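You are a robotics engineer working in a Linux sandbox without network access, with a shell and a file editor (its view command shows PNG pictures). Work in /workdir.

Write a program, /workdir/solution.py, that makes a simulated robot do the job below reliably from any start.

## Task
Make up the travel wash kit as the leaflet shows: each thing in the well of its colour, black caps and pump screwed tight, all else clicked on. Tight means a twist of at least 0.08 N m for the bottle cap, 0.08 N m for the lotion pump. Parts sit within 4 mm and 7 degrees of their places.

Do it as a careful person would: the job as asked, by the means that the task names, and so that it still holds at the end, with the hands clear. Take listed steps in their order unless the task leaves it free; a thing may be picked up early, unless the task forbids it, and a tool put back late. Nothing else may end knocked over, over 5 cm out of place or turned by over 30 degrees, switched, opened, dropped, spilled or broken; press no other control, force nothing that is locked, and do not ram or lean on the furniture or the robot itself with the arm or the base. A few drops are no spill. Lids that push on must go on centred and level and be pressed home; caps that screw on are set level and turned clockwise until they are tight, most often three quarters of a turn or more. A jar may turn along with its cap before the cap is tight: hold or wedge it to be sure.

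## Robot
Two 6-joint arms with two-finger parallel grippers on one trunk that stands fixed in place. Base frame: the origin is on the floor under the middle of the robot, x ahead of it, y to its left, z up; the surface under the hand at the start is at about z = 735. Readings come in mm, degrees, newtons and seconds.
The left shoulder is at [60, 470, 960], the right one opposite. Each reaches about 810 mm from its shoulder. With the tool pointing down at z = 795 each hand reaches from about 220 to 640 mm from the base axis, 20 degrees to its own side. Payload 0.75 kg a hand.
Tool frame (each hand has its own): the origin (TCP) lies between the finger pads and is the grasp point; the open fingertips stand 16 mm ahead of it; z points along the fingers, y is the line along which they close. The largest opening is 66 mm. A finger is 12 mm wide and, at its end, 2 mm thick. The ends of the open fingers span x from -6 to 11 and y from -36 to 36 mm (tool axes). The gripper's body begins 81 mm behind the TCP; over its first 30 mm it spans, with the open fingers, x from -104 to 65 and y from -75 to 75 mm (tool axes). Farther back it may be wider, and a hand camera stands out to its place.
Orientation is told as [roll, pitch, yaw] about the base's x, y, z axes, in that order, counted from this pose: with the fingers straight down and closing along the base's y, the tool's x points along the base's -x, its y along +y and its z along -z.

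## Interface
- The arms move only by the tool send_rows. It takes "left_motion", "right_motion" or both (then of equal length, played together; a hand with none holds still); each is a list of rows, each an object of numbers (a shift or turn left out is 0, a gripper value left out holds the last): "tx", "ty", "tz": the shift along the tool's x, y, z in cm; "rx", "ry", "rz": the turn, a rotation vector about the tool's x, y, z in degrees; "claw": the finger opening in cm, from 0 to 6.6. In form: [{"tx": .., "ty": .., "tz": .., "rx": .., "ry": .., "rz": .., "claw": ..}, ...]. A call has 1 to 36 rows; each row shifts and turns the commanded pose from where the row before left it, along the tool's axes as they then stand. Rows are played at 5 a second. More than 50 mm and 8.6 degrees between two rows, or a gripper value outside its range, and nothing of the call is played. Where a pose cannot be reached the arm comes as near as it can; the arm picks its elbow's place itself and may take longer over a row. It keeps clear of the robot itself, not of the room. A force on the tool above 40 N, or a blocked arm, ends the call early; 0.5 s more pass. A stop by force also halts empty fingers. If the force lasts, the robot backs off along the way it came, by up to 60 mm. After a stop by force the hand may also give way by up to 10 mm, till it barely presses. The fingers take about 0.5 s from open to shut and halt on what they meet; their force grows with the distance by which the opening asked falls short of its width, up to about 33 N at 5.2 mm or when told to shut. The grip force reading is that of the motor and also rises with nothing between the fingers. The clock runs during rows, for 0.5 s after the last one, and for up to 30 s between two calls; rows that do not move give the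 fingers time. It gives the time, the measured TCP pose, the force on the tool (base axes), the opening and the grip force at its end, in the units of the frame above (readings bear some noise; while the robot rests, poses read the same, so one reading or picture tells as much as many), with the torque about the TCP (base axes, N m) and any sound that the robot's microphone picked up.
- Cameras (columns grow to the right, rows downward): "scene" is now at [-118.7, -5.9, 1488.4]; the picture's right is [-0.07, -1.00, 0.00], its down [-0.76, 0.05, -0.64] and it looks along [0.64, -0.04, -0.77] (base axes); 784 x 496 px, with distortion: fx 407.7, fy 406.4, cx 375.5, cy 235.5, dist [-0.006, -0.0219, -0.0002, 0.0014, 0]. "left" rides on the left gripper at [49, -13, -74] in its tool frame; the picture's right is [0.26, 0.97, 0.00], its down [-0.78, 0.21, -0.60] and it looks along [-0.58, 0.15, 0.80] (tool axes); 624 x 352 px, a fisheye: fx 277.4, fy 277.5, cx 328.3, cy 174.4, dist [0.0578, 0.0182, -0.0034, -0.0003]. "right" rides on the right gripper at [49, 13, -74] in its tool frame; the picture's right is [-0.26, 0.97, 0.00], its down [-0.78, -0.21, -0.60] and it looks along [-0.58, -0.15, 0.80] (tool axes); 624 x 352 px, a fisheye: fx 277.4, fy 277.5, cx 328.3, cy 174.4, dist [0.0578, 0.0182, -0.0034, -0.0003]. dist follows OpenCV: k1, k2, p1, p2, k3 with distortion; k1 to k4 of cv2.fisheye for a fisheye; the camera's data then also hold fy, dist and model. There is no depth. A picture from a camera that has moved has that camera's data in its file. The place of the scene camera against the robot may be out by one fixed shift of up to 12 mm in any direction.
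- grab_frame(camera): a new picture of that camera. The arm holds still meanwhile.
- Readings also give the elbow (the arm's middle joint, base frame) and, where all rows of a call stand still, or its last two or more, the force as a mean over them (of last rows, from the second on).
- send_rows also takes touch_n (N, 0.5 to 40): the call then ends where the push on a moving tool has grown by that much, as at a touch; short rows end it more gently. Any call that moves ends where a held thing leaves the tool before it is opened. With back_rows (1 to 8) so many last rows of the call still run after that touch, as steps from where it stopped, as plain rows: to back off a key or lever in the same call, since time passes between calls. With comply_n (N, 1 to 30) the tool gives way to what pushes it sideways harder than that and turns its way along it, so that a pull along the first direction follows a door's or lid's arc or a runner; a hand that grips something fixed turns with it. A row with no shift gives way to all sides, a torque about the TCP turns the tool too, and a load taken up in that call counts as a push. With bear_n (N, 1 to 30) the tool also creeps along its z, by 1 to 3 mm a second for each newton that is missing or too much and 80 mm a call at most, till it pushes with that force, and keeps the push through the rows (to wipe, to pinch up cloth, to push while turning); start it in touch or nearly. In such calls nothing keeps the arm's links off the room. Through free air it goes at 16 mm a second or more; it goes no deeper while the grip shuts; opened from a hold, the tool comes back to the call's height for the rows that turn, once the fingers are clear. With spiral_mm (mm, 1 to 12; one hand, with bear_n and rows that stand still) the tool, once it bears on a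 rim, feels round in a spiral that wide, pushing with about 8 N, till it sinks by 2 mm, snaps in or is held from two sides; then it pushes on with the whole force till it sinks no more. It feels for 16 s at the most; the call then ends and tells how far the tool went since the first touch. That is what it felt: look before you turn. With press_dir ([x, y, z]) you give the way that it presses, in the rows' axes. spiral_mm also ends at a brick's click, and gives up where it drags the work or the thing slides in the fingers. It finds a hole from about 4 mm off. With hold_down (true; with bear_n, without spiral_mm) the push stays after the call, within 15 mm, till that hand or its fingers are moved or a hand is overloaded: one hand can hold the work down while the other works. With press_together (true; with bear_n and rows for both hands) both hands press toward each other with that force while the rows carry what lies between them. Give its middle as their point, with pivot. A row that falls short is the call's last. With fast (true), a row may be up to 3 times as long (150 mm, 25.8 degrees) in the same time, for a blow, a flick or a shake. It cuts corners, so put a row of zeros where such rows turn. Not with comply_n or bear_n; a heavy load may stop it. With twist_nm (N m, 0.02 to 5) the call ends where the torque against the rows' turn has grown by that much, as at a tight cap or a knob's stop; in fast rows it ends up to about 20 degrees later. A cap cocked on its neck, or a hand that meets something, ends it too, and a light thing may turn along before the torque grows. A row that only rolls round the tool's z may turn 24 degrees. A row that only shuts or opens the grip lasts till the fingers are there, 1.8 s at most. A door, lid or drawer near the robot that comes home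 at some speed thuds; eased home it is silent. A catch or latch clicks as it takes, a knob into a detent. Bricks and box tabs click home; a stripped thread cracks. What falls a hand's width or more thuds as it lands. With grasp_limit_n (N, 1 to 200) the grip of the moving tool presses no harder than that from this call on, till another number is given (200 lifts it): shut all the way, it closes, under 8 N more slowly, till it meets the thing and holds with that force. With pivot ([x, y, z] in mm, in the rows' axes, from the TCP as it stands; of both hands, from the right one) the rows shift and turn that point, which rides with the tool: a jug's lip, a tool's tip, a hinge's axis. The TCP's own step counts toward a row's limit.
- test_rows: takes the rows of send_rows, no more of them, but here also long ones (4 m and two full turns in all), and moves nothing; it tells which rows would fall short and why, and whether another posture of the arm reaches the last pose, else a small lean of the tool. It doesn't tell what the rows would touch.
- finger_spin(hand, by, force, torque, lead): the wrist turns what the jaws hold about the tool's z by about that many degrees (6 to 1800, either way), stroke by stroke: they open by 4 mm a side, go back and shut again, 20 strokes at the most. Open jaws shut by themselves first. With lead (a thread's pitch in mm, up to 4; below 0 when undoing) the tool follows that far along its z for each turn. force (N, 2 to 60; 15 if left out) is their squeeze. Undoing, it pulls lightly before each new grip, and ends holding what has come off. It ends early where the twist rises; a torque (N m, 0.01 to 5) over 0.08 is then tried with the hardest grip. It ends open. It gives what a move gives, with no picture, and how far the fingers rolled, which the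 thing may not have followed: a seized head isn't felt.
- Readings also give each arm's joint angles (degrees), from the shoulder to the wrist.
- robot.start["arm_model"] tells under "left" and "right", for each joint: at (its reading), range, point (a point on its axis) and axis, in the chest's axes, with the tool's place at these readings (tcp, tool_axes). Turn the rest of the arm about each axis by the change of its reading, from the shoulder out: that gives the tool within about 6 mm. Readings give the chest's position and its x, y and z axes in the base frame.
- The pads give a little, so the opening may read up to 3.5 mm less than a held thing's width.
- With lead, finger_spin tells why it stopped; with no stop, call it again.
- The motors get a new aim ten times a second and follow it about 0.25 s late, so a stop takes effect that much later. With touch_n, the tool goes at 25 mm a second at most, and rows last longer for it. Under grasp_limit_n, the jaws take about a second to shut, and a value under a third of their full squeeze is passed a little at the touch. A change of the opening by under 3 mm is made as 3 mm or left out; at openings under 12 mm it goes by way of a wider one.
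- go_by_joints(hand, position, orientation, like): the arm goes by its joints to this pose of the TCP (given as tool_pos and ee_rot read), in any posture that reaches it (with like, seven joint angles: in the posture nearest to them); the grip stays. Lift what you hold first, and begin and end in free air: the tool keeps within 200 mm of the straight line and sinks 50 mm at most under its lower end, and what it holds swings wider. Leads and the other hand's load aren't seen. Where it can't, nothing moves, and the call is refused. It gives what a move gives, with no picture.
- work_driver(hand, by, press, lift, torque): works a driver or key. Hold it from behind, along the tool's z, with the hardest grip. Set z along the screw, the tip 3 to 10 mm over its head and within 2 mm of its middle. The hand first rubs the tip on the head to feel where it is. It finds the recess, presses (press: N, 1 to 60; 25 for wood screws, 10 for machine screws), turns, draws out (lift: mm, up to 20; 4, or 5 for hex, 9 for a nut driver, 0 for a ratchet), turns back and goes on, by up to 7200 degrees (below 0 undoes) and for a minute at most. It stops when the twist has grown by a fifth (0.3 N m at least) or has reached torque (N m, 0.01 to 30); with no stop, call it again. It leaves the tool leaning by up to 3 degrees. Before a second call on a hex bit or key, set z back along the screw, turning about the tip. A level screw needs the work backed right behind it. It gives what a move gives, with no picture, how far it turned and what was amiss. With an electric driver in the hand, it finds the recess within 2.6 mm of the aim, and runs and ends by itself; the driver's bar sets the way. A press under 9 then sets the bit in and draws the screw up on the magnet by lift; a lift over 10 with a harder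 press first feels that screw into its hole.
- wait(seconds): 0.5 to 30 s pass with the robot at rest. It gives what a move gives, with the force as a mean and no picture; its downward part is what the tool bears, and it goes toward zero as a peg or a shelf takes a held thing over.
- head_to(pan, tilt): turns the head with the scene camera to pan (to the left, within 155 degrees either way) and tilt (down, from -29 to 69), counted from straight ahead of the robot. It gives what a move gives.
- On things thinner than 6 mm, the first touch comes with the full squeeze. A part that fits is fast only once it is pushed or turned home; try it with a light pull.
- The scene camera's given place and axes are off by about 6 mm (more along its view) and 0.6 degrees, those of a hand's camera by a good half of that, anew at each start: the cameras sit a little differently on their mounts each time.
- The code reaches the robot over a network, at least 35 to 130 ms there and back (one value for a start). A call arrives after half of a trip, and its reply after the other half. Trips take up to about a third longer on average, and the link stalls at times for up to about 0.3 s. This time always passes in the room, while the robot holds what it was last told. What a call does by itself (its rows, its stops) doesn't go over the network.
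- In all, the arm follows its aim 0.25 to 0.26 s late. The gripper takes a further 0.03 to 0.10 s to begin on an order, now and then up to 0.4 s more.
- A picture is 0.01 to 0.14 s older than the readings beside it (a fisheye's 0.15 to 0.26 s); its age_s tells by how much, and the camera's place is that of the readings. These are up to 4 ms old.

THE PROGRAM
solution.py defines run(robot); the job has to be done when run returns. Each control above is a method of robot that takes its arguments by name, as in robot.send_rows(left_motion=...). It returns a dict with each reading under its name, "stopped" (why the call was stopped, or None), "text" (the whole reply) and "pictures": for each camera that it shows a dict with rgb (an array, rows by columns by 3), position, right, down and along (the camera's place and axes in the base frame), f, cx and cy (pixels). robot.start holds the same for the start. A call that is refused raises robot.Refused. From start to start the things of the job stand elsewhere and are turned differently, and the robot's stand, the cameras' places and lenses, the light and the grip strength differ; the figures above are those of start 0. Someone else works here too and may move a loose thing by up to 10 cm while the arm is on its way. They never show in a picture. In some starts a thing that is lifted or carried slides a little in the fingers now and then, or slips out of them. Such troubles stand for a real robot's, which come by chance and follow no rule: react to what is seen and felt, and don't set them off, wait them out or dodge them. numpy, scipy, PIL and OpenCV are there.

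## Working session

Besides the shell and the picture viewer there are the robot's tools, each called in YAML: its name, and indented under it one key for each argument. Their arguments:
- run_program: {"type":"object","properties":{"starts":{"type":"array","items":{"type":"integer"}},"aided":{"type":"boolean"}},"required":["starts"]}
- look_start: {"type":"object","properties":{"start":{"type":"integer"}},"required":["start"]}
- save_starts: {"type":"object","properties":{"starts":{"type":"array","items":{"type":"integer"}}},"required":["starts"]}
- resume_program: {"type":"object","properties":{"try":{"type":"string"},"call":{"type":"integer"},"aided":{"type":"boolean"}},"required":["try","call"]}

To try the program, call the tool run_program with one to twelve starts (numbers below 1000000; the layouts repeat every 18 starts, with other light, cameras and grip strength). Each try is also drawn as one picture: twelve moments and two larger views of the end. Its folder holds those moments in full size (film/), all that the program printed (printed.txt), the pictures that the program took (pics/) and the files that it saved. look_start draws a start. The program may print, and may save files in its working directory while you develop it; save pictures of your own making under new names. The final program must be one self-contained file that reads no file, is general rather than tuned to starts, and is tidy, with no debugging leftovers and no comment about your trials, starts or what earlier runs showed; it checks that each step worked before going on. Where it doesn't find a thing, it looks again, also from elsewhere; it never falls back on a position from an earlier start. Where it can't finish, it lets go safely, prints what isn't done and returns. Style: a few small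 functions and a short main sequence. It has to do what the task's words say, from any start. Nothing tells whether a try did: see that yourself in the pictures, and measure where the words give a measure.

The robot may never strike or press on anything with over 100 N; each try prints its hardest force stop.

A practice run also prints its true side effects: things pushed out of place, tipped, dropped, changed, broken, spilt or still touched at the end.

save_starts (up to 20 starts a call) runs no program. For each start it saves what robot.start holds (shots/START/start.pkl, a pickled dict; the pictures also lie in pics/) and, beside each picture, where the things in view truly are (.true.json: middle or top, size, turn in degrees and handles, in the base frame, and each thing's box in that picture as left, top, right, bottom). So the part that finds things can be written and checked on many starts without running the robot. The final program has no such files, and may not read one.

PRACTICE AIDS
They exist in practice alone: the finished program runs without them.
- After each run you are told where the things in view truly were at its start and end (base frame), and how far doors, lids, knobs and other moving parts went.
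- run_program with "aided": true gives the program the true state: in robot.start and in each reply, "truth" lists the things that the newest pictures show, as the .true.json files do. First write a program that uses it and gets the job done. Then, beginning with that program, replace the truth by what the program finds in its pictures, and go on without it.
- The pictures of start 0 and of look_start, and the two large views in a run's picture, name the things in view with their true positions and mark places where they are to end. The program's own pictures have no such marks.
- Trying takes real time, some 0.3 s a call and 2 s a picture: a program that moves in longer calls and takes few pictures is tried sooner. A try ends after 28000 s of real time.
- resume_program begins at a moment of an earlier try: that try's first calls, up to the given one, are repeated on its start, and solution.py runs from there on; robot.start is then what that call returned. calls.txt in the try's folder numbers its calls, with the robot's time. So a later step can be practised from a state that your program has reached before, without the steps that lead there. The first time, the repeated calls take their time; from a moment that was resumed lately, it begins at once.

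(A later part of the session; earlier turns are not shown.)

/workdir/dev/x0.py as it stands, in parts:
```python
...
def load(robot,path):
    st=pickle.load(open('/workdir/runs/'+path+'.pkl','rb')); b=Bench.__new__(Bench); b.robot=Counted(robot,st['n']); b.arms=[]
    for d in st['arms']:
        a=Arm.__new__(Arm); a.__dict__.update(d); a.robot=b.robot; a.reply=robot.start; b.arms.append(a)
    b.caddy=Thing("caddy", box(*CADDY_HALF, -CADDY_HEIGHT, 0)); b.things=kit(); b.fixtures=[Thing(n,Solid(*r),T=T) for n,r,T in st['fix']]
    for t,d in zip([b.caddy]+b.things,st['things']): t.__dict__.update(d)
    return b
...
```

```bash
cd /workdir && cat src/g_arm.py src/h_room.py src/i_calib.py
```

```text
# ---------------------------------------------------------------- one arm
# The motors' readings are off by a few degrees and the joints trail their aims by their friction.
# An Arm learns the first and allows for the second, so that its users deal in true poses only.

ERROR_SPREAD = np.array([2, 1, 1, 4, 3, 4, 0.1, 0.1, 0.3, 3, 3, 3, 0.4, 0.4, 0.4])  # joints, sag, camera mount
FRICTION = np.array([0.15, 0.41, 0.38, 0.15, 0.13, 0.15])  # degrees by which a joint trails
GIVE = np.array([0.3, 0.57, 0.3, 0.5, 0.5, 1.0])  # degrees for each N m
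HOME = np.array([0, -8, 108, 0, 80, 0.0])


def rows_between(A, B):
    step = inverse(A) @ B
    n = int(max(gap(A, B) / 48, np.linalg.norm(to_rotvec(step[:3, :3])) / 8.3)) + 1
    poses = [between(A, B, k / n) for k in range(n + 1)]
    steps = [inverse(a) @ b for a, b in zip(poses, poses[1:])]
    return [dict(zip(("tx", "ty", "tz", "rx", "ry", "rz"), map(float, np.r_[s[:3, 3] / 10, to_rotvec(s[:3, :3])])))
            for s in steps]


class Arm:
    def __init__(self, robot, side):
        self.robot, self.side = robot, side
        self.errors = np.zeros(len(ERROR_SPREAD))
        self.way = np.ones(6)  # the direction in which each joint moved last
        self.signs = np.array([-1, 1, 1, -1, 1, -1]) if side == "left" else np.ones(6)
        self.drift, self.push = np.zeros(3), np.zeros(3)
        self.take(robot.start)
        self.aim = self.read_pose
        self.nominal_mount = inverse(self.read_pose) @ picture_pose(robot.start["pictures"][side])

    def take(self, reply):
        position, rpy, angles = (reply[f"{self.side}_{key}"] for key in ("tool_pos", "ee_rot", "joint angles"))
        self.read_pose = pose(position, Rotation.from_euler("xyz", rpy, degrees=True).as_matrix() @ DOWN)
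        angles = np.delete(angles, 2) * self.signs
        exact = backward(self.side, self.read_pose, angles)
        self.read = exact if exact is not None and abs(exact - angles).max() < 1 else angles
        self.width, self.reply = reply[f"{self.side}_grip_width"], reply

    def offsets(self, read, errors):
        sag = (weight_torques(self.side, read) - [0, 8, 4, 0, 0, 0])[[1, 2, 4]] * errors[6:9]
        return errors[:6] + [0, sag[0], sag[1], 0, sag[2], 0]

    def mount(self, errors):
        return pose(errors[9:12]) @ nudged(self.nominal_mount, np.r_[0, 0, 0, errors[12:]])

    def camera(self, read, errors):
        return forward(self.side, read + self.offsets(read, errors)) @ self.mount(errors)

    @property
    def q(self):
        return self.read + self.offsets(self.read, self.errors)

    @property
    def tool(self):
        return forward(self.side, self.q)

    def look(self):
        view = View(self.robot.grab_frame(camera=self.side)["pictures"][self.side])
        view.T, view.tool, view.read = self.camera(self.read, self.errors), self.tool, self.read
        hide_fingers(view, view.tool, self.width)
        return view

    def lag(self, q):
        """How far each joint comes to rest from its aim."""
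        weight = weight_torques(self.side, q)
        return [0, 0.13, 0.055, 0, 0, 0] * weight + [0, 0, 0, 0, 0.28, 0] - self.way * (FRICTION + [0, 0.06 * weight[1], 0, 0, 0, 0])

    def aim_for(self, q):
        """The pose to command so that the joints come to rest at q and the fingertips push with self.push."""
        torques = joint_torques(self.side, q, self.push, apply(forward(self.side, q), FINGERTIP))
        aim = forward(self.side, q - self.offsets(q - self.errors[:6], self.errors) - self.lag(q) + GIVE * torques)
        return shifted(aim, -self.drift)

    def rows_to(self, q):
        rows = rows_between(self.aim, self.aim_for(q))
        self.aim = self.aim_for(q)
        return rows

    def anchor(self):
        """Commands the aim outright; rows only ever change it, and stops and seeking lose track of it."""
        like = backward(self.side, self.aim, self.read)
        rpy = Rotation.from_matrix(self.aim[:3, :3] @ DOWN).as_euler("xyz", degrees=True)
        try:
            self.take(self.robot.go_by_joints(hand=self.side, position=self.aim[:3, 3].tolist(), orientation=rpy.tolist(),
                                              like=np.insert(like * self.signs, 2, 0).tolist()))
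        except self.robot.Refused as refusal:
            print(refusal)

    def send(self, rows, **options):
        """Plays the rows; returns why they were stopped, or None."""
        for k in range(0, len(rows), 36):
            self.take(self.robot.send_rows(**{f"{self.side}_motion": rows[k:k + 36]}, **options))
            if self.reply["stopped"]:
                self.aim = self.read_pose
                return self.reply["stopped"]
        return None

    def follow(self, path, width=None, rest=1, **options):
        """Goes through the joint angles of path, one for each row, taking up a joint's slack where it turns back."""
        rows, last = [], self.q
        for q in path:
            way = np.where(abs(q - last) > 0.02, np.sign(q - last), self.way)
            turns_back, self.way = (way != self.way)[1:3].any(), way
            rows += (self.rows_to(last) if turns_back else []) + self.rows_to(q)
            last = q
        if width is not None:
            rows[0]["claw"] = float(np.clip(width, 0, 66)) / 10
        return self.send(rows + [{}] * rest, **options)

    def line(self, target, step):
        """Joint angles along the straight line to a tool pose, in steps that grow and shrink smoothly."""
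        start, path = self.tool, [self.q]
        angle = np.linalg.norm(to_rotvec(start[:3, :3].T @ target[:3, :3]))
        for share in eased(max(gap(start, target) / step, angle / 5)):
            path.append(backward(self.side, between(start, target, share), path[-1]))
            if path[-1] is None:
                raise Trouble("out of reach")
        return path[1:]

    def move(self, target, step=12.0, **options):
        return self.follow(self.line(target, step), **options)

    def glide(self, target, step=5.0, **options):
        """Moves through free air, and learns from what it misses the target by."""
        if self.move(target, step, **options):
            raise Trouble("the hand met something")
        self.drift = np.clip(self.drift + 0.7 * (self.tool[:3, 3] - target[:3, 3]), -6, 6)
        print("      glide miss", self.tool[:3, 3] - target[:3, 3], "drift", self.drift, self.way)  #DBG


class Trouble(Exception):
    """A step did not work."""


def eased(steps):
    n = int(1.3 * steps) + 1
    s = np.arange(1, n + 1) / n
    return 0.4 * s + 0.3 * (1 - np.cos(np.pi * s))
# ---------------------------------------------------------------- room for the hand

def lattice(xs, ys, zs, step):
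    lines = [np.linspace(a, b, int(abs(b - a) / step) + 2) for a, b in (xs, ys, zs)]
    return np.array([p for p in itertools.product(*lines) if any(v in (ends[0], ends[-1]) for v, ends in zip(p, lines))])


FINGER_SKIN = np.vstack([lattice(np.array([-2, 10]) + s * np.array([-17, 10]), (5 * s, 2 + 22 * s), (17 - 52 * s,) * 2, 11)
                         for s in np.linspace(0, 1, 7)] + [lattice((-25, 25), (5, 34), (-44, -75), 17)])
BODY_SKIN = np.vstack([lattice((-30, 30), (-78, 78), (-77, -111), 16), lattice((30, 69), (-34, 34), (-64, -111), 16),
                       lattice((-108, -35), (-34, 34), (-77, -150), 20), lattice((-44, 44), (-50, 50), (-125, -235), 28)])
FINGER_SKIN = np.unique(FINGER_SKIN, axis=0)
FURNITURE = [Thing("table", box(2000, 2000, 0, TABLE_Z), T=pose()), Thing("trunk", box(165, 900, 700, 840), T=pose())]


def hand_skin(width):
    return np.vstack([finger_points(FINGER_SKIN, width, 1), finger_points(FINGER_SKIN, width, -1), BODY_SKIN])


def clearance(points, obstacles):
    low, high = points.min(0), points.max(0)
    centre, reach = (low + high) / 2, np.linalg.norm(high - low) / 2
    return min((thing.distance(points).min() for thing in obstacles if thing.distance(centre) < reach + 20), default=99.0)


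def within_reach(q):
    return q is not None and (q > JOINT_LOW).all() and (q < JOINT_HIGH).all()


def joint_path(side, corners):
    """Joint angles for each row along straight lines between the corners."""
    fine = np.vstack([np.linspace(a, b, 12, endpoint=False) for a, b in zip(corners, corners[1:])] + [corners[-1]])
    poses = [forward(side, q) for q in fine]
    rows = [max(gap(A, B) / 38, np.linalg.norm(to_rotvec(A[:3, :3].T @ B[:3, :3])) / 6.2, abs(a - b).max() / 7) + 1e-6
            for A, B, a, b in zip(poses, poses[1:], fine, fine[1:])]
    along = np.r_[0, np.cumsum(rows)]
    return np.column_stack([np.interp(eased(along[-1]) * along[-1], along, column) for column in fine.T])


def travel(arm, goal, obstacles, load=np.zeros((0, 3)), width=None):
    """Goes to the joint angles goal, drawing up and back as far as needed; load is what it holds, in the tool's frame."""
    skin = np.vstack([hand_skin(max(arm.width, width or 0)), load])

    def room(q):
        return clearance(apply(forward(arm.side, q), skin), obstacles)

    def drawn_back(q, share):
        return q + share * (HOME - q) * [0, 1, 1, 1, 1, 0]

    needed, options = min(25.0, room(arm.q) - 1, room(goal) - 1), []
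    for share in (0, 0.15, 0.3, 0.5, 0.75, 1):
        path = joint_path(arm.side, [arm.q, drawn_back(arm.q, share), drawn_back(goal, share), goal])
        bulge = np.minimum(np.arange(len(path)), np.arange(len(path))[::-1])
        options.append((min(room(q) - min(needed + 4 * k, 25) for q, k in zip(path, bulge)), path))
        if options[-1][0] > 0:
            break
    spare, path = max(options, key=lambda option: option[0])
    print("   travel", arm.side, "share", share, "spare", round(spare, 1), "needed", round(needed, 1), "rows", len(path))  #DBG
    arm.drift = np.zeros(3)
    if spare < -15 or arm.follow(path, width, rest=0):
        raise Trouble("no free way for the hand")
    arm.anchor()


def park(arm, obstacles):
    outward = 1 if arm.side == "left" else -1
    travel(arm, np.array([-12 * outward, -30, 125, 0, 85, 0.0]), obstacles, width=66)
# ---------------------------------------------------------------- learning the arms' errors

def caddy_viewpoints(arm, caddy, obstacles, n=6):
    """Postures, as unlike each other as can be, from which the hand's camera sees the caddy."""
    found = []
    for yaw, lean, roll, distance in itertools.product((-30, -15, 0, 15, 30), (0, 15, 30), (-55, -25, 0, 25, 55), (220, 270)):
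        R = hand_axes(heading(caddy[:3, 3] - SHOULDER[arm.side]) + yaw, lean) @ turn(Z, roll)
        sight = R @ unit(arm.nominal_mount[:3, 2] + 0.15 * Z)
        T = pose(caddy[:3, 3] - distance * sight - R @ arm.nominal_mount[:3, 3], R)
        q = backward(arm.side, T)
        if within_reach(q) and q[4] > 20 and T[2, 3] > TABLE_Z + 150 and clearance(apply(T, hand_skin(66)), obstacles) > 45:
            found.append(q)
    weights = np.array([2, 2, 1.5, 1, 1, 0.5])
    chosen = [min(found, key=lambda q: abs(q[3]) + abs(q[5]))]
    while len(chosen) < n:
        chosen.append(max(found, key=lambda q: min(np.linalg.norm((q - c) * weights) for c in chosen)))
    return chosen[:1] + sorted(chosen[1:], key=lambda q: q[5])


def fingertip_sighting(arm, view):
    """Where the middle between the fingertips lies in the camera's frame."""
    view.clear = np.ones_like(view.clear)
    T, share, _ = fit([view], lambda eye: finger_edges(arm.width), view.tool, (4, 4, 4, 0.4, 0.4, 0.4), (14, 10, 6, 4, 3, 2))
    print("   fingers", arm.width, apply(inverse(view.T) @ T, FINGERTIP), round(share, 2))  #DBG
    return [apply(inverse(view.T) @ T, FINGERTIP)] if share > 0.7 else []


def solve_errors(arms, sightings, fingertips, caddy):
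    """Sets the arms' errors so that all sightings agree, and returns the caddy's pose."""
    n = len(ERROR_SPREAD)

    def misfits(x):
        T, out = nudged(caddy, np.r_[x[-3:-1], 0, 0, 0, x[-1]]), [x[:-3], x[-3:] / 30]
        for k, arm in enumerate(arms):
            errors = x[k * n:k * n + n] * ERROR_SPREAD
            for read, seen in sightings[arm]:
                miss = inverse(T) @ arm.camera(read, errors) @ seen
                out += [miss[:3, 3] / 0.5, to_rotvec(miss[:3, :3]) / 0.15]
            out += [(apply(arm.mount(errors), tip) - FINGERTIP) / 0.3 for tip in fingertips[arm]]
        return np.concatenate(out)

    x = least_squares(misfits, np.zeros(n * len(arms) + 3), loss="soft_l1", f_scale=3).x
    for k, arm in enumerate(arms):
        arm.errors = x[k * n:k * n + n] * ERROR_SPREAD
        print("   errors", arm.side, arm.errors, len(sightings[arm]))  #DBG
    print("   misfit", misfits(x)[2 * n + 3:].std(), abs(misfits(x)[2 * n + 3:]).max())  #DBG
    return nudged(caddy, np.r_[x[-3:-1], 0, 0, 0, x[-1]])


def calibrate(arms, caddy, obstacles):
    """Looks at the caddy from several sides with each hand; returns its true pose."""
    sightings, fingertips = {arm: [] for arm in arms}, {arm: [] for arm in arms}
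    for arm in arms:
        for q, width in zip(caddy_viewpoints(arm, caddy, obstacles), (66, 40, 66, 52, 66, 66)):
            travel(arm, q, obstacles, width=width)
            arm.send([{}])
            view = arm.look()
            fingertips[arm] += fingertip_sighting(arm, copy.copy(view))
            T, share, _ = fit_caddy(view, search_caddy(view, caddy, 50, (-6, -3, 0, 3, 6), (0.92, 0.96, 1, 1.04, 1.08)))
            print("   caddy", round(share, 2))  #DBG
            if share > 0.8:
                sightings[arm].append((view.read, inverse(view.T) @ T))
        park(arm, obstacles)
        if len(sightings[arm]) < 3:
            raise Trouble(f"the {arm.side} hand's camera does not find the caddy")
    return solve_errors(arms, sightings, fingertips, caddy)
```

```bash
cd /workdir && cat src/j_plan.py src/k_bench.py src/l_skills.py dev/x0.py dev/x4.py dev/build.py
```

```text
# ---------------------------------------------------------------- choosing grips

LEANS = (0, 10, 20, 28, 36, 44, 52)
LYING_LEANS = (40, 50, 60, 70, 80, -40, -50, -60)


@dataclass(eq=False)
class Grip:
    arm: Arm
    lean: float  # of the fingers against the thing's axis; below 0 with the camera on top
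    face: float = 0.0  # which way round the thing's axis the fingers point

    def hand(self, thing):
        """The tool's pose in the thing's frame."""
        R = hand_axes(self.face, self.lean)
        height = thing.grip_from + 4.9 * abs(R[2, 0]) + 5.3 * abs(R[2, 2])
        return pose(height * Z - R @ FINGERTIP, R)


def opening(thing):
    return thing.width + 15


def backed(tool, by):
    return tool @ pose(-by * Z)


def spun(T, angle):
    return T @ pose(R=turn(Z, angle))


def posture_cost(side, tools):
    """How awkward the arm's postures are at these tool poses; inf if it can't work there."""
    cost, q = 0.0, np.zeros(6)
    for tool in tools:
        q = backward(side, tool, q)
        if not within_reach(q) or abs(q[4]) < 11:
            return np.inf
        cost = max(cost, (max(0, 58 - q[2]) / 14) ** 2 + (max(0, 26 - abs(q[4])) / 8) ** 2 + (q[3] / 90) ** 2 + (q[5] / 140) ** 2)
    return cost


def room_cost(tools, width, obstacles):
    skin = hand_skin(width)
    room = min(clearance(apply(tool, skin) + 6 * Z, obstacles) for tool in tools)
    return 12 * np.exp(-room / 5) if room > 2 else np.inf


def best_turn(thing, grip, T, rise, obstacles):
    """The cost of the grip at the thing's pose T and above it, and the best of the poses that are alike to T."""
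    options = []
    for angle in range(0, 360, thing.symmetry or 12):
        tool = spun(T, angle) @ grip.hand(thing)
        tools = [tool, shifted(tool, rise * Z), backed(tool, 30), backed(tool, 60)]
        options.append((posture_cost(grip.arm.side, tools), angle, tools))
    best = (np.inf, T)
    for cost, angle, tools in sorted(options, key=lambda option: option[:2]):
        if cost < best[0] - 0.3:
            best = min(best, (cost + room_cost(tools, opening(thing), obstacles), spun(T, angle)), key=lambda b: b[0])
    return best


def grip_costs(thing, grips, T, rise, obstacles):
    found = {grip: best_turn(thing, grip, T, rise, obstacles) for grip in grips}
    return {grip: option for grip, option in found.items() if option[0] < np.inf}


def cheapest(takes, puts):
    """The grip that suits both ends best: cost, grip, the thing's pose to take it by, its pose when put."""
    options = [(takes[g][0] + puts[g][0] + (g.lean / 32) ** 2, g, takes[g][1], puts[g][1]) for g in takes if g in puts]
    return min(options, key=lambda option: option[0], default=(np.inf, None, None, None))


def free_spots(obstacles, n=7):
    """Places on the table, some way apart, with the most room round them."""
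    grid = plane_grid((170, 330), 10).reshape(-1, 3) + [430, 0, TABLE_Z + 12]
    room = np.min([thing.distance(grid + 0 * Z) for thing in obstacles if thing.name != "table"], axis=0)
    room, spots = np.minimum(room, 70) - 0.03 * np.linalg.norm(grid[:, :2] - [370, 0], axis=1), []
    while len(spots) < n and room.max() > 20:
        spots.append(grid[room.argmax()] - 12 * Z)
        room[np.linalg.norm(grid - spots[-1], axis=1) < 80] = 0
    return spots


def plan_carry(bench, thing):
    """The next carry toward the thing's seat: grip, its pose to take it by, where it goes, whether that is the seat."""
    obstacles = bench.obstacles(thing)
    grips = [Grip(arm, lean, face) for arm in bench.arms for lean in {*LEANS, *(LYING_LEANS if tilt(thing.T) > 45 else ())}
             for face in ((0, 90) if thing.symmetry else (0,))]
    takes = grip_costs(thing, grips, thing.T, 50, obstacles)
    puts = grip_costs(thing, grips, bench.seat(thing), bench.entry(thing) + 30, obstacles)
    best = (*cheapest(takes, puts), True)
    if best[0] > 7 and thing.shape.low == 0:
        for spot, yaw in itertools.product(free_spots(obstacles), range(0, thing.symmetry or 1, 20)):
            rests = grip_costs(thing, {*takes, *puts}, pose(spot, turn(Z, yaw)), 50, obstacles)
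            first, second = cheapest(takes, rests), cheapest(rests, puts)
            best = min(best, (first[0] + second[0] + 2, *first[1:], False), key=lambda option: option[0])
    if best[0] == np.inf:
        raise Trouble("no grip reaches both it and its place")
    print("  plan", thing.name, round(best[0], 1), best[1].arm.side, best[1].lean, best[1].face, round(heading(best[2][:3, 0])), round(heading(best[3][:3, 0])), best[3][:3, 3], best[4])  #DBG
    return best[1:]
# ---------------------------------------------------------------- what is where

class Bench:
    def __init__(self, robot):
        self.robot = robot
        self.arms = [Arm(robot, side) for side in ("left", "right")]
        self.caddy = Thing("caddy", box(*CADDY_HALF, -CADDY_HEIGHT, 0))
        self.things, self.fixtures = kit(), []

    def obstacles(self, *but):
        return [t for t in [*FURNITURE, self.caddy, *self.fixtures, *self.things] if t.T is not None and t not in but]

    def blockers(self, *but):
        return self.obstacles(*FURNITURE, *self.fixtures, *but)

    def seat(self, thing):
        if thing.base:
            return thing.base.T @ pose(thing.level * Z)
        return self.caddy.T @ pose([*WELLS[thing.colour][:2], thing.level])

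    def entry(self, thing):
        """How far above its seat the thing meets what is there."""
        seat = self.seat(thing)[:3, 3]
        tops = [apply(t.T, t.shape.high * Z) for t in self.things if t.done]
        return max([self.caddy.T[2, 3]] + [top[2] for top in tops if np.linalg.norm(top[:2] - seat[:2]) < 15]) - seat[2] - thing.shape.low

    def see_caddy(self, view):
        """Brings the caddy, and all that is in it, to where the picture shows it."""
        T, share, count = fit_caddy(view, self.caddy.T, (4, 4, 2, 0.5, 0.5, 2), (10, 6, 4, 3, 2), self.blockers(self.caddy))
        step = T @ inverse(self.caddy.T)
        print("      caddy", T[:3, 3] - self.caddy.T[:3, 3], to_rotvec(step[:3, :3]), round(share, 2), count)  #DBG
        if share < 0.7 or count < 60:
            return False
        for thing in [self.caddy] + [t for t in self.things if t.done]:
            thing.T = step @ thing.T
        return True

    def see(self, thing, views, spread, reaches=(6, 4, 3, 2), guess=None):
        guess = thing.T if guess is None else guess
        T, share, count = fit(views, thing.shape.outline, guess, spread, reaches, None, self.blockers(thing))
        print("      see", thing.name, T[:3, 3] - guess[:3, 3], to_rotvec(T[:3, :3] @ guess[:3, :3].T), round(share, 2), count)  #DBG
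        draw(views[-1], thing, T)  #DBG
        if share > 0.55 and count > 15:
            thing.T = T
        return share > 0.55 and count > 15
# ---------------------------------------------------------------- taking and putting

def lying_spread(thing, along, about):
    """Spreads for a fit of a thing on the table, which stays as level as it is."""
    if tilt(thing.T) > 45:
        return (along, along, along, about, about, 0)
    return (along, along, along, 0.3, 0.3, about * bool(thing.symmetry))


def slant(arm, tool, height):
    """A pose above tool, a little farther out and aside, so that all joints come down with their slack taken up."""
    out = unit((tool[:3, 3] - SHOULDER[arm.side]) * [1, 1, 0])
    return shifted(tool, height * (Z + 0.12 * out + 0.12 * np.cross(Z, out)))


def take(bench, thing, grip, T):
    """Grips the thing and lifts it; returns its pose in the tool's frame."""
    arm, hand = grip.arm, grip.hand(thing)
    thing.T = T
    travel(arm, backward(arm.side, backed(T @ hand, 60)), bench.obstacles(), width=opening(thing))
    views = [arm.look()]
    if not bench.see(thing, views, lying_spread(thing, 4, 5), (14, 10, 8, 6, 4, 3, 2)):
        raise Trouble("it is not where it was")
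    for back in (28, 10):
        arm.glide(backed(thing.T @ hand, back), 7)
        views.append(arm.look())
        if not bench.see(thing, views, lying_spread(thing, 4, 5)):
            raise Trouble("it is not where it was")
    arm.glide(thing.T @ hand, 4)
    arm.send([{"claw": 0.0}, {}, {}, {}], grasp_limit_n=200)
    show(arm, "   gripped", thing.T @ hand)  #DBG
    if abs(arm.width - thing.width + 1.5) > 4:
        raise Trouble("the fingers closed on nothing")
    held = inverse(arm.tool) @ thing.T
    arm.move(shifted(arm.tool, 50 * Z), 10, rest=2)
    return see_held(bench, thing, arm, held, arm.look())


def see_held(bench, thing, arm, held, view):
    thing.T = arm.tool @ held
    if not bench.see(thing, [view], (1, 1, 1, 1.5, 1.5, 1.5 * bool(thing.symmetry))):
        raise Trouble("it slipped in the fingers")
    return inverse(arm.tool) @ thing.T


def bring(bench, thing, arm, held, goal):
    """Carries the held thing to just above its seat; returns the tool's pose with the thing home."""
    spin = heading((inverse(bench.seat(thing)) @ goal)[:3, 0])
    entry = bench.entry(thing)

    def home():
        return spun(bench.seat(thing), spin) @ inverse(held)

    travel(arm, backward(arm.side, slant(arm, shifted(home(), entry * Z), 34)), bench.obstacles(thing), apply(held, thing.shape.hull()))
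    for height in (18, 7, 1):
        view = arm.look()
        held = see_held(bench, thing, arm, held, view)
        bench.see_caddy(view)
        if thing.base:
            bench.see(thing.base, [view], (1, 1, 0.3, 0.5, 0.5, 0.5 * bool(thing.base.symmetry)))
        arm.glide(slant(arm, shifted(home(), entry * Z), height), 4)
    return home(), held
import pickle, time
np.set_printoptions(precision=2, suppress=True, linewidth=220)
LOG=[]
def true_world(truth):
    things=kit(); used=set()
    for th in things:
        for i,t in enumerate(truth):
            if t['name']==th.name and i not in used:
                used.add(i); c=np.array(t['centre'])
                if t['tilt']>45: th.T=pose(c,turn(Z,t['yaw'])@turn(Y,90))@pose(-Z*(th.shape.low+th.shape.high)/2)
                else: th.T=pose([c[0],c[1],TABLE_Z],turn(Z,t['yaw']))
                break
    t=[t for t in truth if 'caddy' in t['name']][0]
    C=pose(np.array(t['centre'])+[0,0,16],turn(Z,t['yaw']))
    caddy=Thing('caddy',box(115,65,-32,0),T=C)
    leaflet=Thing('leaflet',Solid((0,260,.5,60,60),(330,260,.5,5,125)),T=C@pose([0,70,-32]))
    return things,caddy,leaflet
def show(arm,tag,target=None):
    r=arm.reply; s=arm.side; T=arm.tool
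    aimq=backward(s,arm.aim,arm.read)
    txt=[l for l in r['text'].split('\n') if any(w in l.lower() for w in ('sound','click','heard','felt','went','stop','thud','crack'))]
    print(tag,'t',r['time'],'p',T[:3,3],*(('err',T[:3,3]-target[:3,3],to_rotvec(T[:3,:3]@target[:3,:3].T)) if target is not None else ()),'e',arm.read-aimq if aimq is not None else None,'F',np.array(r.get(s+'_mean force',r[s+'_contact_force'])),'M',np.array(r[s+'_moment']),'w',arm.width,r[s+'_grip_force'],r['stopped'] or '',*txt)
    LOG.append((tag,dict(side=s,read=arm.read.copy(),q=arm.q,aim=arm.aim.copy(),aimq=aimq,target=target,way=arm.way.copy(),r={k:v for k,v in r.items() if k not in('truth','pictures')})))
def dump(): pickle.dump(LOG,open('log.pkl','wb'))
NPIC=[0]
def draw(view,thing,T):
    E=placed(T,thing.shape.outline(apply(inverse(T),view.eye))); im=cv2.resize(np.clip((view.rgb[...,::-1]/255)**.75*255,0,255).astype(np.uint8),None,fx=2,fy=2,interpolation=cv2.INTER_CUBIC)
    uv=view.pixels(E[:,0])*2+.5
    for u in uv: cv2.circle(im,(int(u[0]*16),int(u[1]*16)),10,(255,0,0),-1,cv2.LINE_AA,4)
    c=np.clip(uv.mean(0),[250,220],[998,484]).astype(int) if len(uv) else np.array([624,352])
    im=im[c[1]-220:c[1]+220,c[0]-250:c[0]+250][::-1,::-1].copy(); cv2.putText(im,f'{NPIC[0]} {thing.name}',(4,16),0,.55,(0,255,255),1)
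    cv2.imwrite(f'o{NPIC[0]:03d}.jpg',im); print('      #o',NPIC[0],end=' '); NPIC[0]+=1
class Counted:
    def __init__(s,robot,n=0): s.robot=robot; s.start=robot.start; s.Refused=robot.Refused; s.n=n; s.truth=None
    def __getattr__(s,k):
        f=getattr(s.robot,k)
        def g(**kw):
            s.n+=1; r=f(**kw); s.truth=r.get('truth',s.truth)
            if k!='grab_frame':
                for l in r['text'].split('\n'):
                    if not any(l.startswith(w) for w in ('left_','right_','time','chest','head pan','Truly','truly')) and l.strip(): print('      TEXT',s.n,l[:260])
            return r
        return g
def save(bench,tag):
    st=dict(n=bench.robot.n,arms=[{k:v for k,v in a.__dict__.items() if k not in('robot','reply')} for a in bench.arms],things=[{k:v for k,v in t.__dict__.items() if k in('T','done')} for t in [bench.caddy]+bench.things],fix=[(t.name,t.shape.rings,t.T) for t in bench.fixtures])
    pickle.dump(st,open(f'ck{bench.robot.n}.pkl','wb')); print('CHECKPOINT',bench.robot.n,tag,'t',bench.arms[0].reply['time'],bench.arms[1].reply['time'])
def load(robot,path):
    st=pickle.load(open('/workdir/runs/'+path+'.pkl','rb')); b=Bench.__new__(Bench); b.robot=Counted(robot,st['n']); b.arms=[]
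    for d in st['arms']:
        a=Arm.__new__(Arm); a.__dict__.update(d); a.robot=b.robot; a.reply=robot.start; b.arms.append(a)
    b.caddy=Thing("caddy", box(*CADDY_HALF, -CADDY_HEIGHT, 0)); b.things=kit(); b.fixtures=[Thing(n,Solid(*r),T=T) for n,r,T in st['fix']]
    for t,d in zip([b.caddy]+b.things,st['things']): t.__dict__.update(d)
    return b
def aided_start(robot):
    b=Bench(Counted(robot)); b.things,b.caddy,leaflet=true_world(robot.start['truth']); b.fixtures=[leaflet]
    for a in b.arms: park(a,b.obstacles())
    C=calibrate(b.arms,b.caddy.T,b.obstacles()); D=C@inverse(b.caddy.T)
    for t in b.obstacles(*FURNITURE): t.T=D@t.T
    return b
def tell(b,name):
    b.robot.grab_frame(camera='scene'); print('   TRUTH',[(t['name'],t['centre'],t['yaw'],t['tilt']) for t in b.robot.truth if name in t['name'] or 'caddy' in t['name']])
def run(robot):
    b=aided_start(robot)
    try:
      for th in b.things[:3]:
        save(b,th.name)
        while True:
            t0=time.time(); grip,T,goal,final=plan_carry(b,th); a=grip.arm; print('plan time',time.time()-t0)
            for o in b.arms:
                if o is not a and abs(o.read[1]+30)>3: park(o,b.obstacles())
            held=take(b,th,grip,T)
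            if final: break
            tool=goal@inverse(held); travel(a,backward(a.side,shifted(tool,30*Z)),b.obstacles(th),apply(held,th.shape.hull()))
            a.glide(shifted(tool,12*Z)); a.move(shifted(tool,-2*Z),3); show(a,'put',tool); th.T=a.tool@held
            a.send([{'claw':opening(th)/10},{},{}]); a.move(backed(a.tool,60))
        home,held=bring(b,th,a,held,goal); save(b,'hover'); e=b.entry(th)
        for h in (e-3,e-8,e-16,4,0,-4):
            T=shifted(home,h*Z); a.move(T,3); show(a,f'down {h:.0f}',T)
        see_held(b,th,a,held,a.look())
        a.send([{'claw':opening(th)/10},{},{}]); show(a,'open',T); a.move(backed(a.tool,60),rest=2); th.done=True
        v=a.look(); b.see_caddy(v); b.see(th,[v],(2,2,4,2,2,2)); print('in caddy',(inverse(b.caddy.T)@th.T)[:3,3]); tell(b,th.name)
      save(b,'end')
    finally: dump()
import glob,sys
parts=[open(f).read().rstrip('\n') for f in sorted(glob.glob('/workdir/src/*.py'))]+[open('/workdir/dev/'+f+'.py').read() for f in sys.argv[1:] if f!='final']
s='\n\n\n'.join(parts)+'\n'
if 'final' in sys.argv: s=''.join(l for l in s.splitlines(True) if '#DBG' not in l)
compile(s,'solution.py','exec'); open('/workdir/solution.py','w').write(s); print(len(s.splitlines()),'lines')
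```

```bash
cd /workdir && cut -c1-260 runs/010_start0/printed.txt | grep -v "joints allow" | sed -n 1,220p | grep -n -E "down|open|TRUTH|in caddy|CHECK|plan|gripped|TEXT" | cut -c1-330
```

```text
44:CHECKPOINT 56 shampoo bottle t 43.9 80.3
45:  plan shampoo bottle 3.6 left 36 90 -23 -89 [497.15  -4.76 739.  ] True
46:plan time 0.11020874977111816
54:   gripped t 97.2 p [380.74 336.25 796.75] err [-0.62  0.92 -0.87] [-0.03  0.34 -0.08] e [-0.15  0.27 -0.07 -0.31  0.16  0.28] F [ 0.1  -0.81  3.05] M [-0.06  0.03  0.04] w 33.3 32.4 
66:CHECKPOINT 75 hover t 110.0 80.3
67:down 25 t 111.3 p [493.03  -5.59 826.12] err [-0.13 -0.12  0.26] [-0.03  0.3  -0.03] e [-0.21  0.36  0.29 -0.36  0.2   0.03] F [-0.6 -0.6  2.7] M [0.13 0.19 0.19] w 33.3 32.9 
68:down 20 t 112.7 p [493.71  -6.11 822.82] err [ 0.55 -0.64  1.97] [-0.02  0.2  -0.23] e [ 0.12  0.32  0.06 -0.39  0.25  0.36] F [ 1.7 -1.   3.3] M [0.2  0.07 0.15] w 33.3 32.9 
69:down 12 t 114.5 p [493.98  -6.04 813.99] err [ 0.82 -0.57  1.13] [ 0.14  0.22 -0.4 ] e [ 0.14  0.45 -0.03 -0.39  0.23  0.6 ] F [-0.9  2.4  3.7] M [0.17 0.01 0.15] w 33.3 32.8 
70:down 4 t 116.3 p [494.14  -5.97 805.76] err [ 0.98 -0.5   1.02] [-0.03  0.23 -0.32] e [ 0.18  0.41  0.07 -0.41  0.09  0.45] F [ 4.1 -3.9  4.4] M [0.17 0.09 0.2 ] w 33.3 32.7 
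71:down 0 t 117.6 p [494.33  -5.78 802.44] err [ 1.18 -0.31  1.71] [ 0.13  0.24 -0.4 ] e [ 0.19  0.4  -0.06 -0.45  0.26  0.71] F [ 3.1 -4.5  5.2] M [0.2  0.23 0.09] w 33.3 33.3 
72:down -4 t 119.0 p [494.53  -6.09 802.44] err [ 1.37 -0.61  5.7 ] [ 0.06  0.15 -0.26] e [ 0.17  0.11 -0.23 -0.52  0.64  0.81] F [-4.4  5.8  7. ] M [-0.03  0.32 -0.07] w 33.3 32.8 
74:open t 120.5 p [493.53  -5.41 796.39] err [ 0.37  0.07 -0.34] [ 0.12  0.37 -0.  ] e [ 0.13  0.62 -0.13 -0.46  0.44  0.28] F [-1.19  2.39  3.93] M [0.16 0.14 0.19] w 49.4 0.1 
77:      #o 8 in caddy [-65.31  33.95 -27.25]
78:   TRUTH [('wash kit caddy', [459.0, -71.0, 751.0], -89.0, 0), ('shampoo bottle', [492.0, -5.0, 780.0], 91.0, 0)]
79:CHECKPOINT 86 conditioner bottle t 123.0 80.3
80:  plan conditioner bottle 3.3 left 0 0 -65 -40 [280.  80. 735.] False
81:plan time 3.621419906616211
89:   gripped t 139.9 p [404.15 167.56 794.79] err [ 0.11 -0.37  0.1 ] [-0.19  0.02 -0.1 ] e [-0.13  0.31 -0.06 -0.05  0.07  0.1 ] F [ 0.85 -1.4   5.71] M [ 0.2  -0.04 -0.05] w 33.3 33.0 
94:  plan conditioner bottle 1.2 right 20 90 -40 -89 [499.77 -70.68 738.51] True
95:plan time 0.1814877986907959
104:   gripped t 172.1 p [279.89  78.96 795.25] err [-0.21 -0.04 -0.5 ] [0.14 0.2  0.17] e [-0.18  0.31  0.9   0.49  0.04 -0.46] F [ -3.43 -10.97   3.32] M [-0.33  0.12 -0.09] w 33.3 32.7 
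116:CHECKPOINT 124 hover t 159.2 185.2
117:down 25 t 186.6 p [497.75 -70.   826.24] err [-0.28  0.81  0.21] [-0.12  0.28 -0.16] e [-0.15  0.48 -0.36  0.33  0.79 -0.16] F [2.2 1.9 3.2] M [-0.16  0.27 -0.09] w 33.3 33.7 
118:down 20 t 188.0 p [498.43 -69.7  825.35] err [0.41 1.11 4.33] [-0.1  -0.02  0.04] e [ 0.17  0.12 -0.42  0.18  0.96 -0.34] F [-0.9  3.3 11.9] M [-0.29  0.44 -0.11] w 33.3 33.2 
119:down 12 t 189.9 p [500.01 -69.9  825.38] err [ 1.99  0.91 12.35] [ 0.03 -0.41  0.17] e [ 0.09 -0.62 -0.54  0.1   1.39 -0.67] F [-5.3 -4.3 15.7] M [-0.47  0.56 -0.08] w 33.3 33.0 
120:down 4 t 192.5 p [499.73 -71.46 807.03] err [ 1.7  -0.65  1.92] [ 0.11 -0.08 -0.4 ] e [-0.05  0.18 -0.03  0.1   0.39  0.1 ] F [2.9 3.2 4.3] M [-0.25  0.14 -0.11] w 33.3 33.3 
121:down 0 t 193.9 p [499.6  -70.34 802.24] err [1.58 0.47 1.12] [ 0.22 -0.27 -0.27] e [-0.25  0.26  0.02 -0.05  0.06  0.23] F [3.1 1.1 5. ] M [-0.22  0.15 -0.1 ] w 33.3 33.0 
122:down -4 t 195.3 p [499.69 -70.34 802.14] err [1.67 0.47 5.03] [ 0.23 -0.37 -0.27] e [-0.23 -0.13  0.01 -0.06  0.39  0.45] F [-10.  -12.4   8.2] M [ 0.22 -0.14 -0.02] w 33.3 33.5 
124:open t 197.6 p [499.4  -70.63 802.03] err [1.38 0.18 4.91] [ 0.13 -0.27 -0.3 ] e [-0.23 -0.12 -0.01 -0.03  0.54  0.43] F [-6.39 -7.12 -0.23] M [ 0.22 -0.18  0.12] w 49.4 0.1 
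127:      #o 21 in caddy [  0.15  33.65 -27.85]
128:   TRUTH [('wash kit caddy', [459.0, -71.0, 751.0], -89.0, 0), ('conditioner bottle', [493.0, -70.0, 780.0], -88.0, 0)]
129:CHECKPOINT 135 lotion bottle t 159.2 200.2
130:  plan lotion bottle 1.4 right 0 0 37 92 [ 501.22 -136.75  738.47] True
131:plan time 0.17835092544555664
139:   gripped t 211.8 p [350.38 -43.55 793.71] err [-0.06 -1.   -0.9 ] [-0.05 -0.03 -0.03] e [-0.18  0.32  0.13  0.09  0.11 -0.12] F [2.8  3.33 7.53] M [-0.22  0.39 -0.01] w 33.3 32.7 
151:CHECKPOINT 154 hover t 159.2 225.3
152:down 25 t 226.3 p [ 499.52 -134.25  824.36] err [-1.03 -0.83 -0.4 ] [-0.15  0.36 -0.03] e [ 0.08  0.47  0.17  0.25  0.34 -0.22] F [-7.4 -5.1  2.1] M [-0.1   0.19  0.  ] w 33.3 32.9 
153:down 20 t 227.7 p [ 500.43 -133.45  821.29] err [-0.12 -0.03  1.53] [ 0.06  0.17 -0.13] e [ 0.07  0.39 -0.06  0.31  0.37 -0.14] F [-0.7  0.3  3. ] M [-0.15  0.25  0.04] w 33.3 32.9 
154:down 12 t 229.4 p [ 500.85 -133.65  813.88] err [ 0.3  -0.23  2.12] [ 0.06  0.17 -0.13] e [ 0.03  0.4  -0.2   0.31  0.5  -0.18] F [2.3 1.8 4.1] M [-0.13  0.32 -0.01] w 33.3 33.2 
155:down 4 t 231.3 p [ 500.77 -133.24  805.48] err [0.22 0.18 1.58] [ 0.06  0.18 -0.34] e [-0.23  0.49 -0.26  0.31  0.48  0.06] F [2.7 2.1 4.2] M [-0.16  0.33 -0.01] w 33.3 32.7 
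156:down 0 t 232.6 p [ 500.37 -133.43  801.16] err [-0.18 -0.01  1.26] [-0.15  0.16  0.06] e [-0.16  0.52 -0.24  0.13  0.55  0.09] F [-6.4 -4.1  3.7] M [ 0.04  0.13 -0.04] w 33.3 33.1 
157:down -4 t 234.0 p [ 500.57 -133.33  800.57] err [0.02 0.09 4.66] [-0.14  0.06  0.16] e [-0.14  0.21 -0.33  0.07  0.86  0.03] F [ 1.2 -0.2  6.5] M [-0.19  0.4  -0.04] w 33.3 32.6 
159:open t 235.7 p [ 499.97 -133.63  800.54] err [-0.58 -0.21  4.64] [-0.25  0.25  0.16] e [-0.14  0.23 -0.38  0.1   1.1   0.03] F [-9.33 -6.91 -0.63] M [ 0.14 -0.27  0.02] w 49.4 0.2 
162:      #o 30 in caddy [ 67.22  34.02 -28.24]
163:   TRUTH [('wash kit caddy', [459.0, -71.0, 751.0], -89.0, 0), ('lotion bottle', [495.0, -137.0, 780.0], -88.0, 0)]
164:CHECKPOINT 165 end t 159.2 238.3
```

View /workdir/start0/pics/000_scene.png

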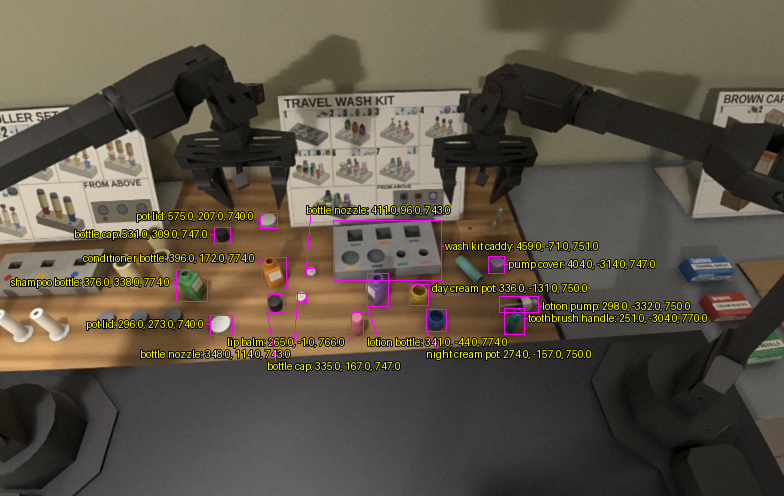

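```bash
cd /workdir && tail -5 runs/010_start0/calls.txt | cut -c1-250; cat dev/lib.py dev/mont.py; python3 - <<'E'
import pickle
s=pickle.load(open('shots/0/start.pkl','rb')); print(s.keys())
import json; print(json.load(open('shots/0/pics/000_scene.true.json'))[:3] if True else '')
E
```

```text
161 234.1 s grab_frame
162 235.7 s send_rows
163 238.3 s send_rows
164 238.3 s grab_frame
165 238.5 s grab_frame
import glob, pickle, sys, time, json
for _f in sorted(glob.glob('/workdir/src/*.py')): exec(compile(open(_f).read(), _f, 'exec'))
sys.path.insert(0,'/workdir/dev')
from mont import mont
np.set_printoptions(precision=2, suppress=True, linewidth=200)
def reading_pose(side, r):
    return pose(r[side+'_tool_pos'], Rotation.from_euler('xyz', r[side+'_ee_rot'], degrees=True).as_matrix() @ DOWN)
def reading_q(side, r):
    q=np.delete(np.array(r[side+'_joint angles']),2)*([-1,1,1,-1,1,-1] if side=='left' else 1)
    return q
def truth_caddy(truth):
    t=[t for t in truth if 'caddy' in t['name']][0]
    return pose(np.array(t['centre'])+[0,0,16],turn(Z,t['yaw']))
import sys,cv2,numpy as np
def mont(files,out,scale=1.0,cols=2,flip=True,crop=None):
    ims=[]
    for f in files:
        im=cv2.imread(f) if isinstance(f,str) else f
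        if crop: im=im[crop[1]:crop[3],crop[0]:crop[2]]
        if flip and not (isinstance(f,str) and 'scene' in f): im=im[::-1,::-1]
        im=cv2.resize(im,None,fx=scale,fy=scale,interpolation=cv2.INTER_CUBIC)
        if isinstance(f,str): cv2.putText(im,f.split('/')[-1][:-4],(4,14),0,0.5,(0,255,255),1)
        ims.append(im)
    h=max(i.shape[0] for i in ims); w=max(i.shape[1] for i in ims)
    rows=(len(ims)+cols-1)//cols
    M=np.zeros((h*rows,w*cols,3),np.uint8)
    for k,im in enumerate(ims): M[k//cols*h:k//cols*h+im.shape[0],k%cols*w:k%cols*w+im.shape[1]]=im
    cv2.imwrite(out,M)
if __name__=='__main__':
    import glob
    run,scale,cols=sys.argv[1],float(sys.argv[2]),int(sys.argv[3])
    fs=[glob.glob(f'/workdir/runs/{run}*/pics/{int(n):03d}_*.png')[0] for n in sys.argv[4:]]
    mont(fs,'/workdir/tmp/m.png',scale,cols)
dict_keys(['stopped', 'text', 'time', 'left_tool_pos', 'left_ee_rot', 'left_contact_force', 'left_moment', 'left_grip_width', 'left_grip_force', 'left_joint angles', 'left_elbow', 'right_tool_pos', 'right_ee_rot', 'right_contact_force', 'right_moment', 'right_grip_width', 'right_grip_force', 'right_joint angles', 'right_elbow', 'chest position', 'chest axes', 'head pan, tilt', 'pictures', 'arm_model'])Traceback (most recent call last):
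  File "<stdin>", line 3, in <module>
KeyError: slice(None, 3, None)
```

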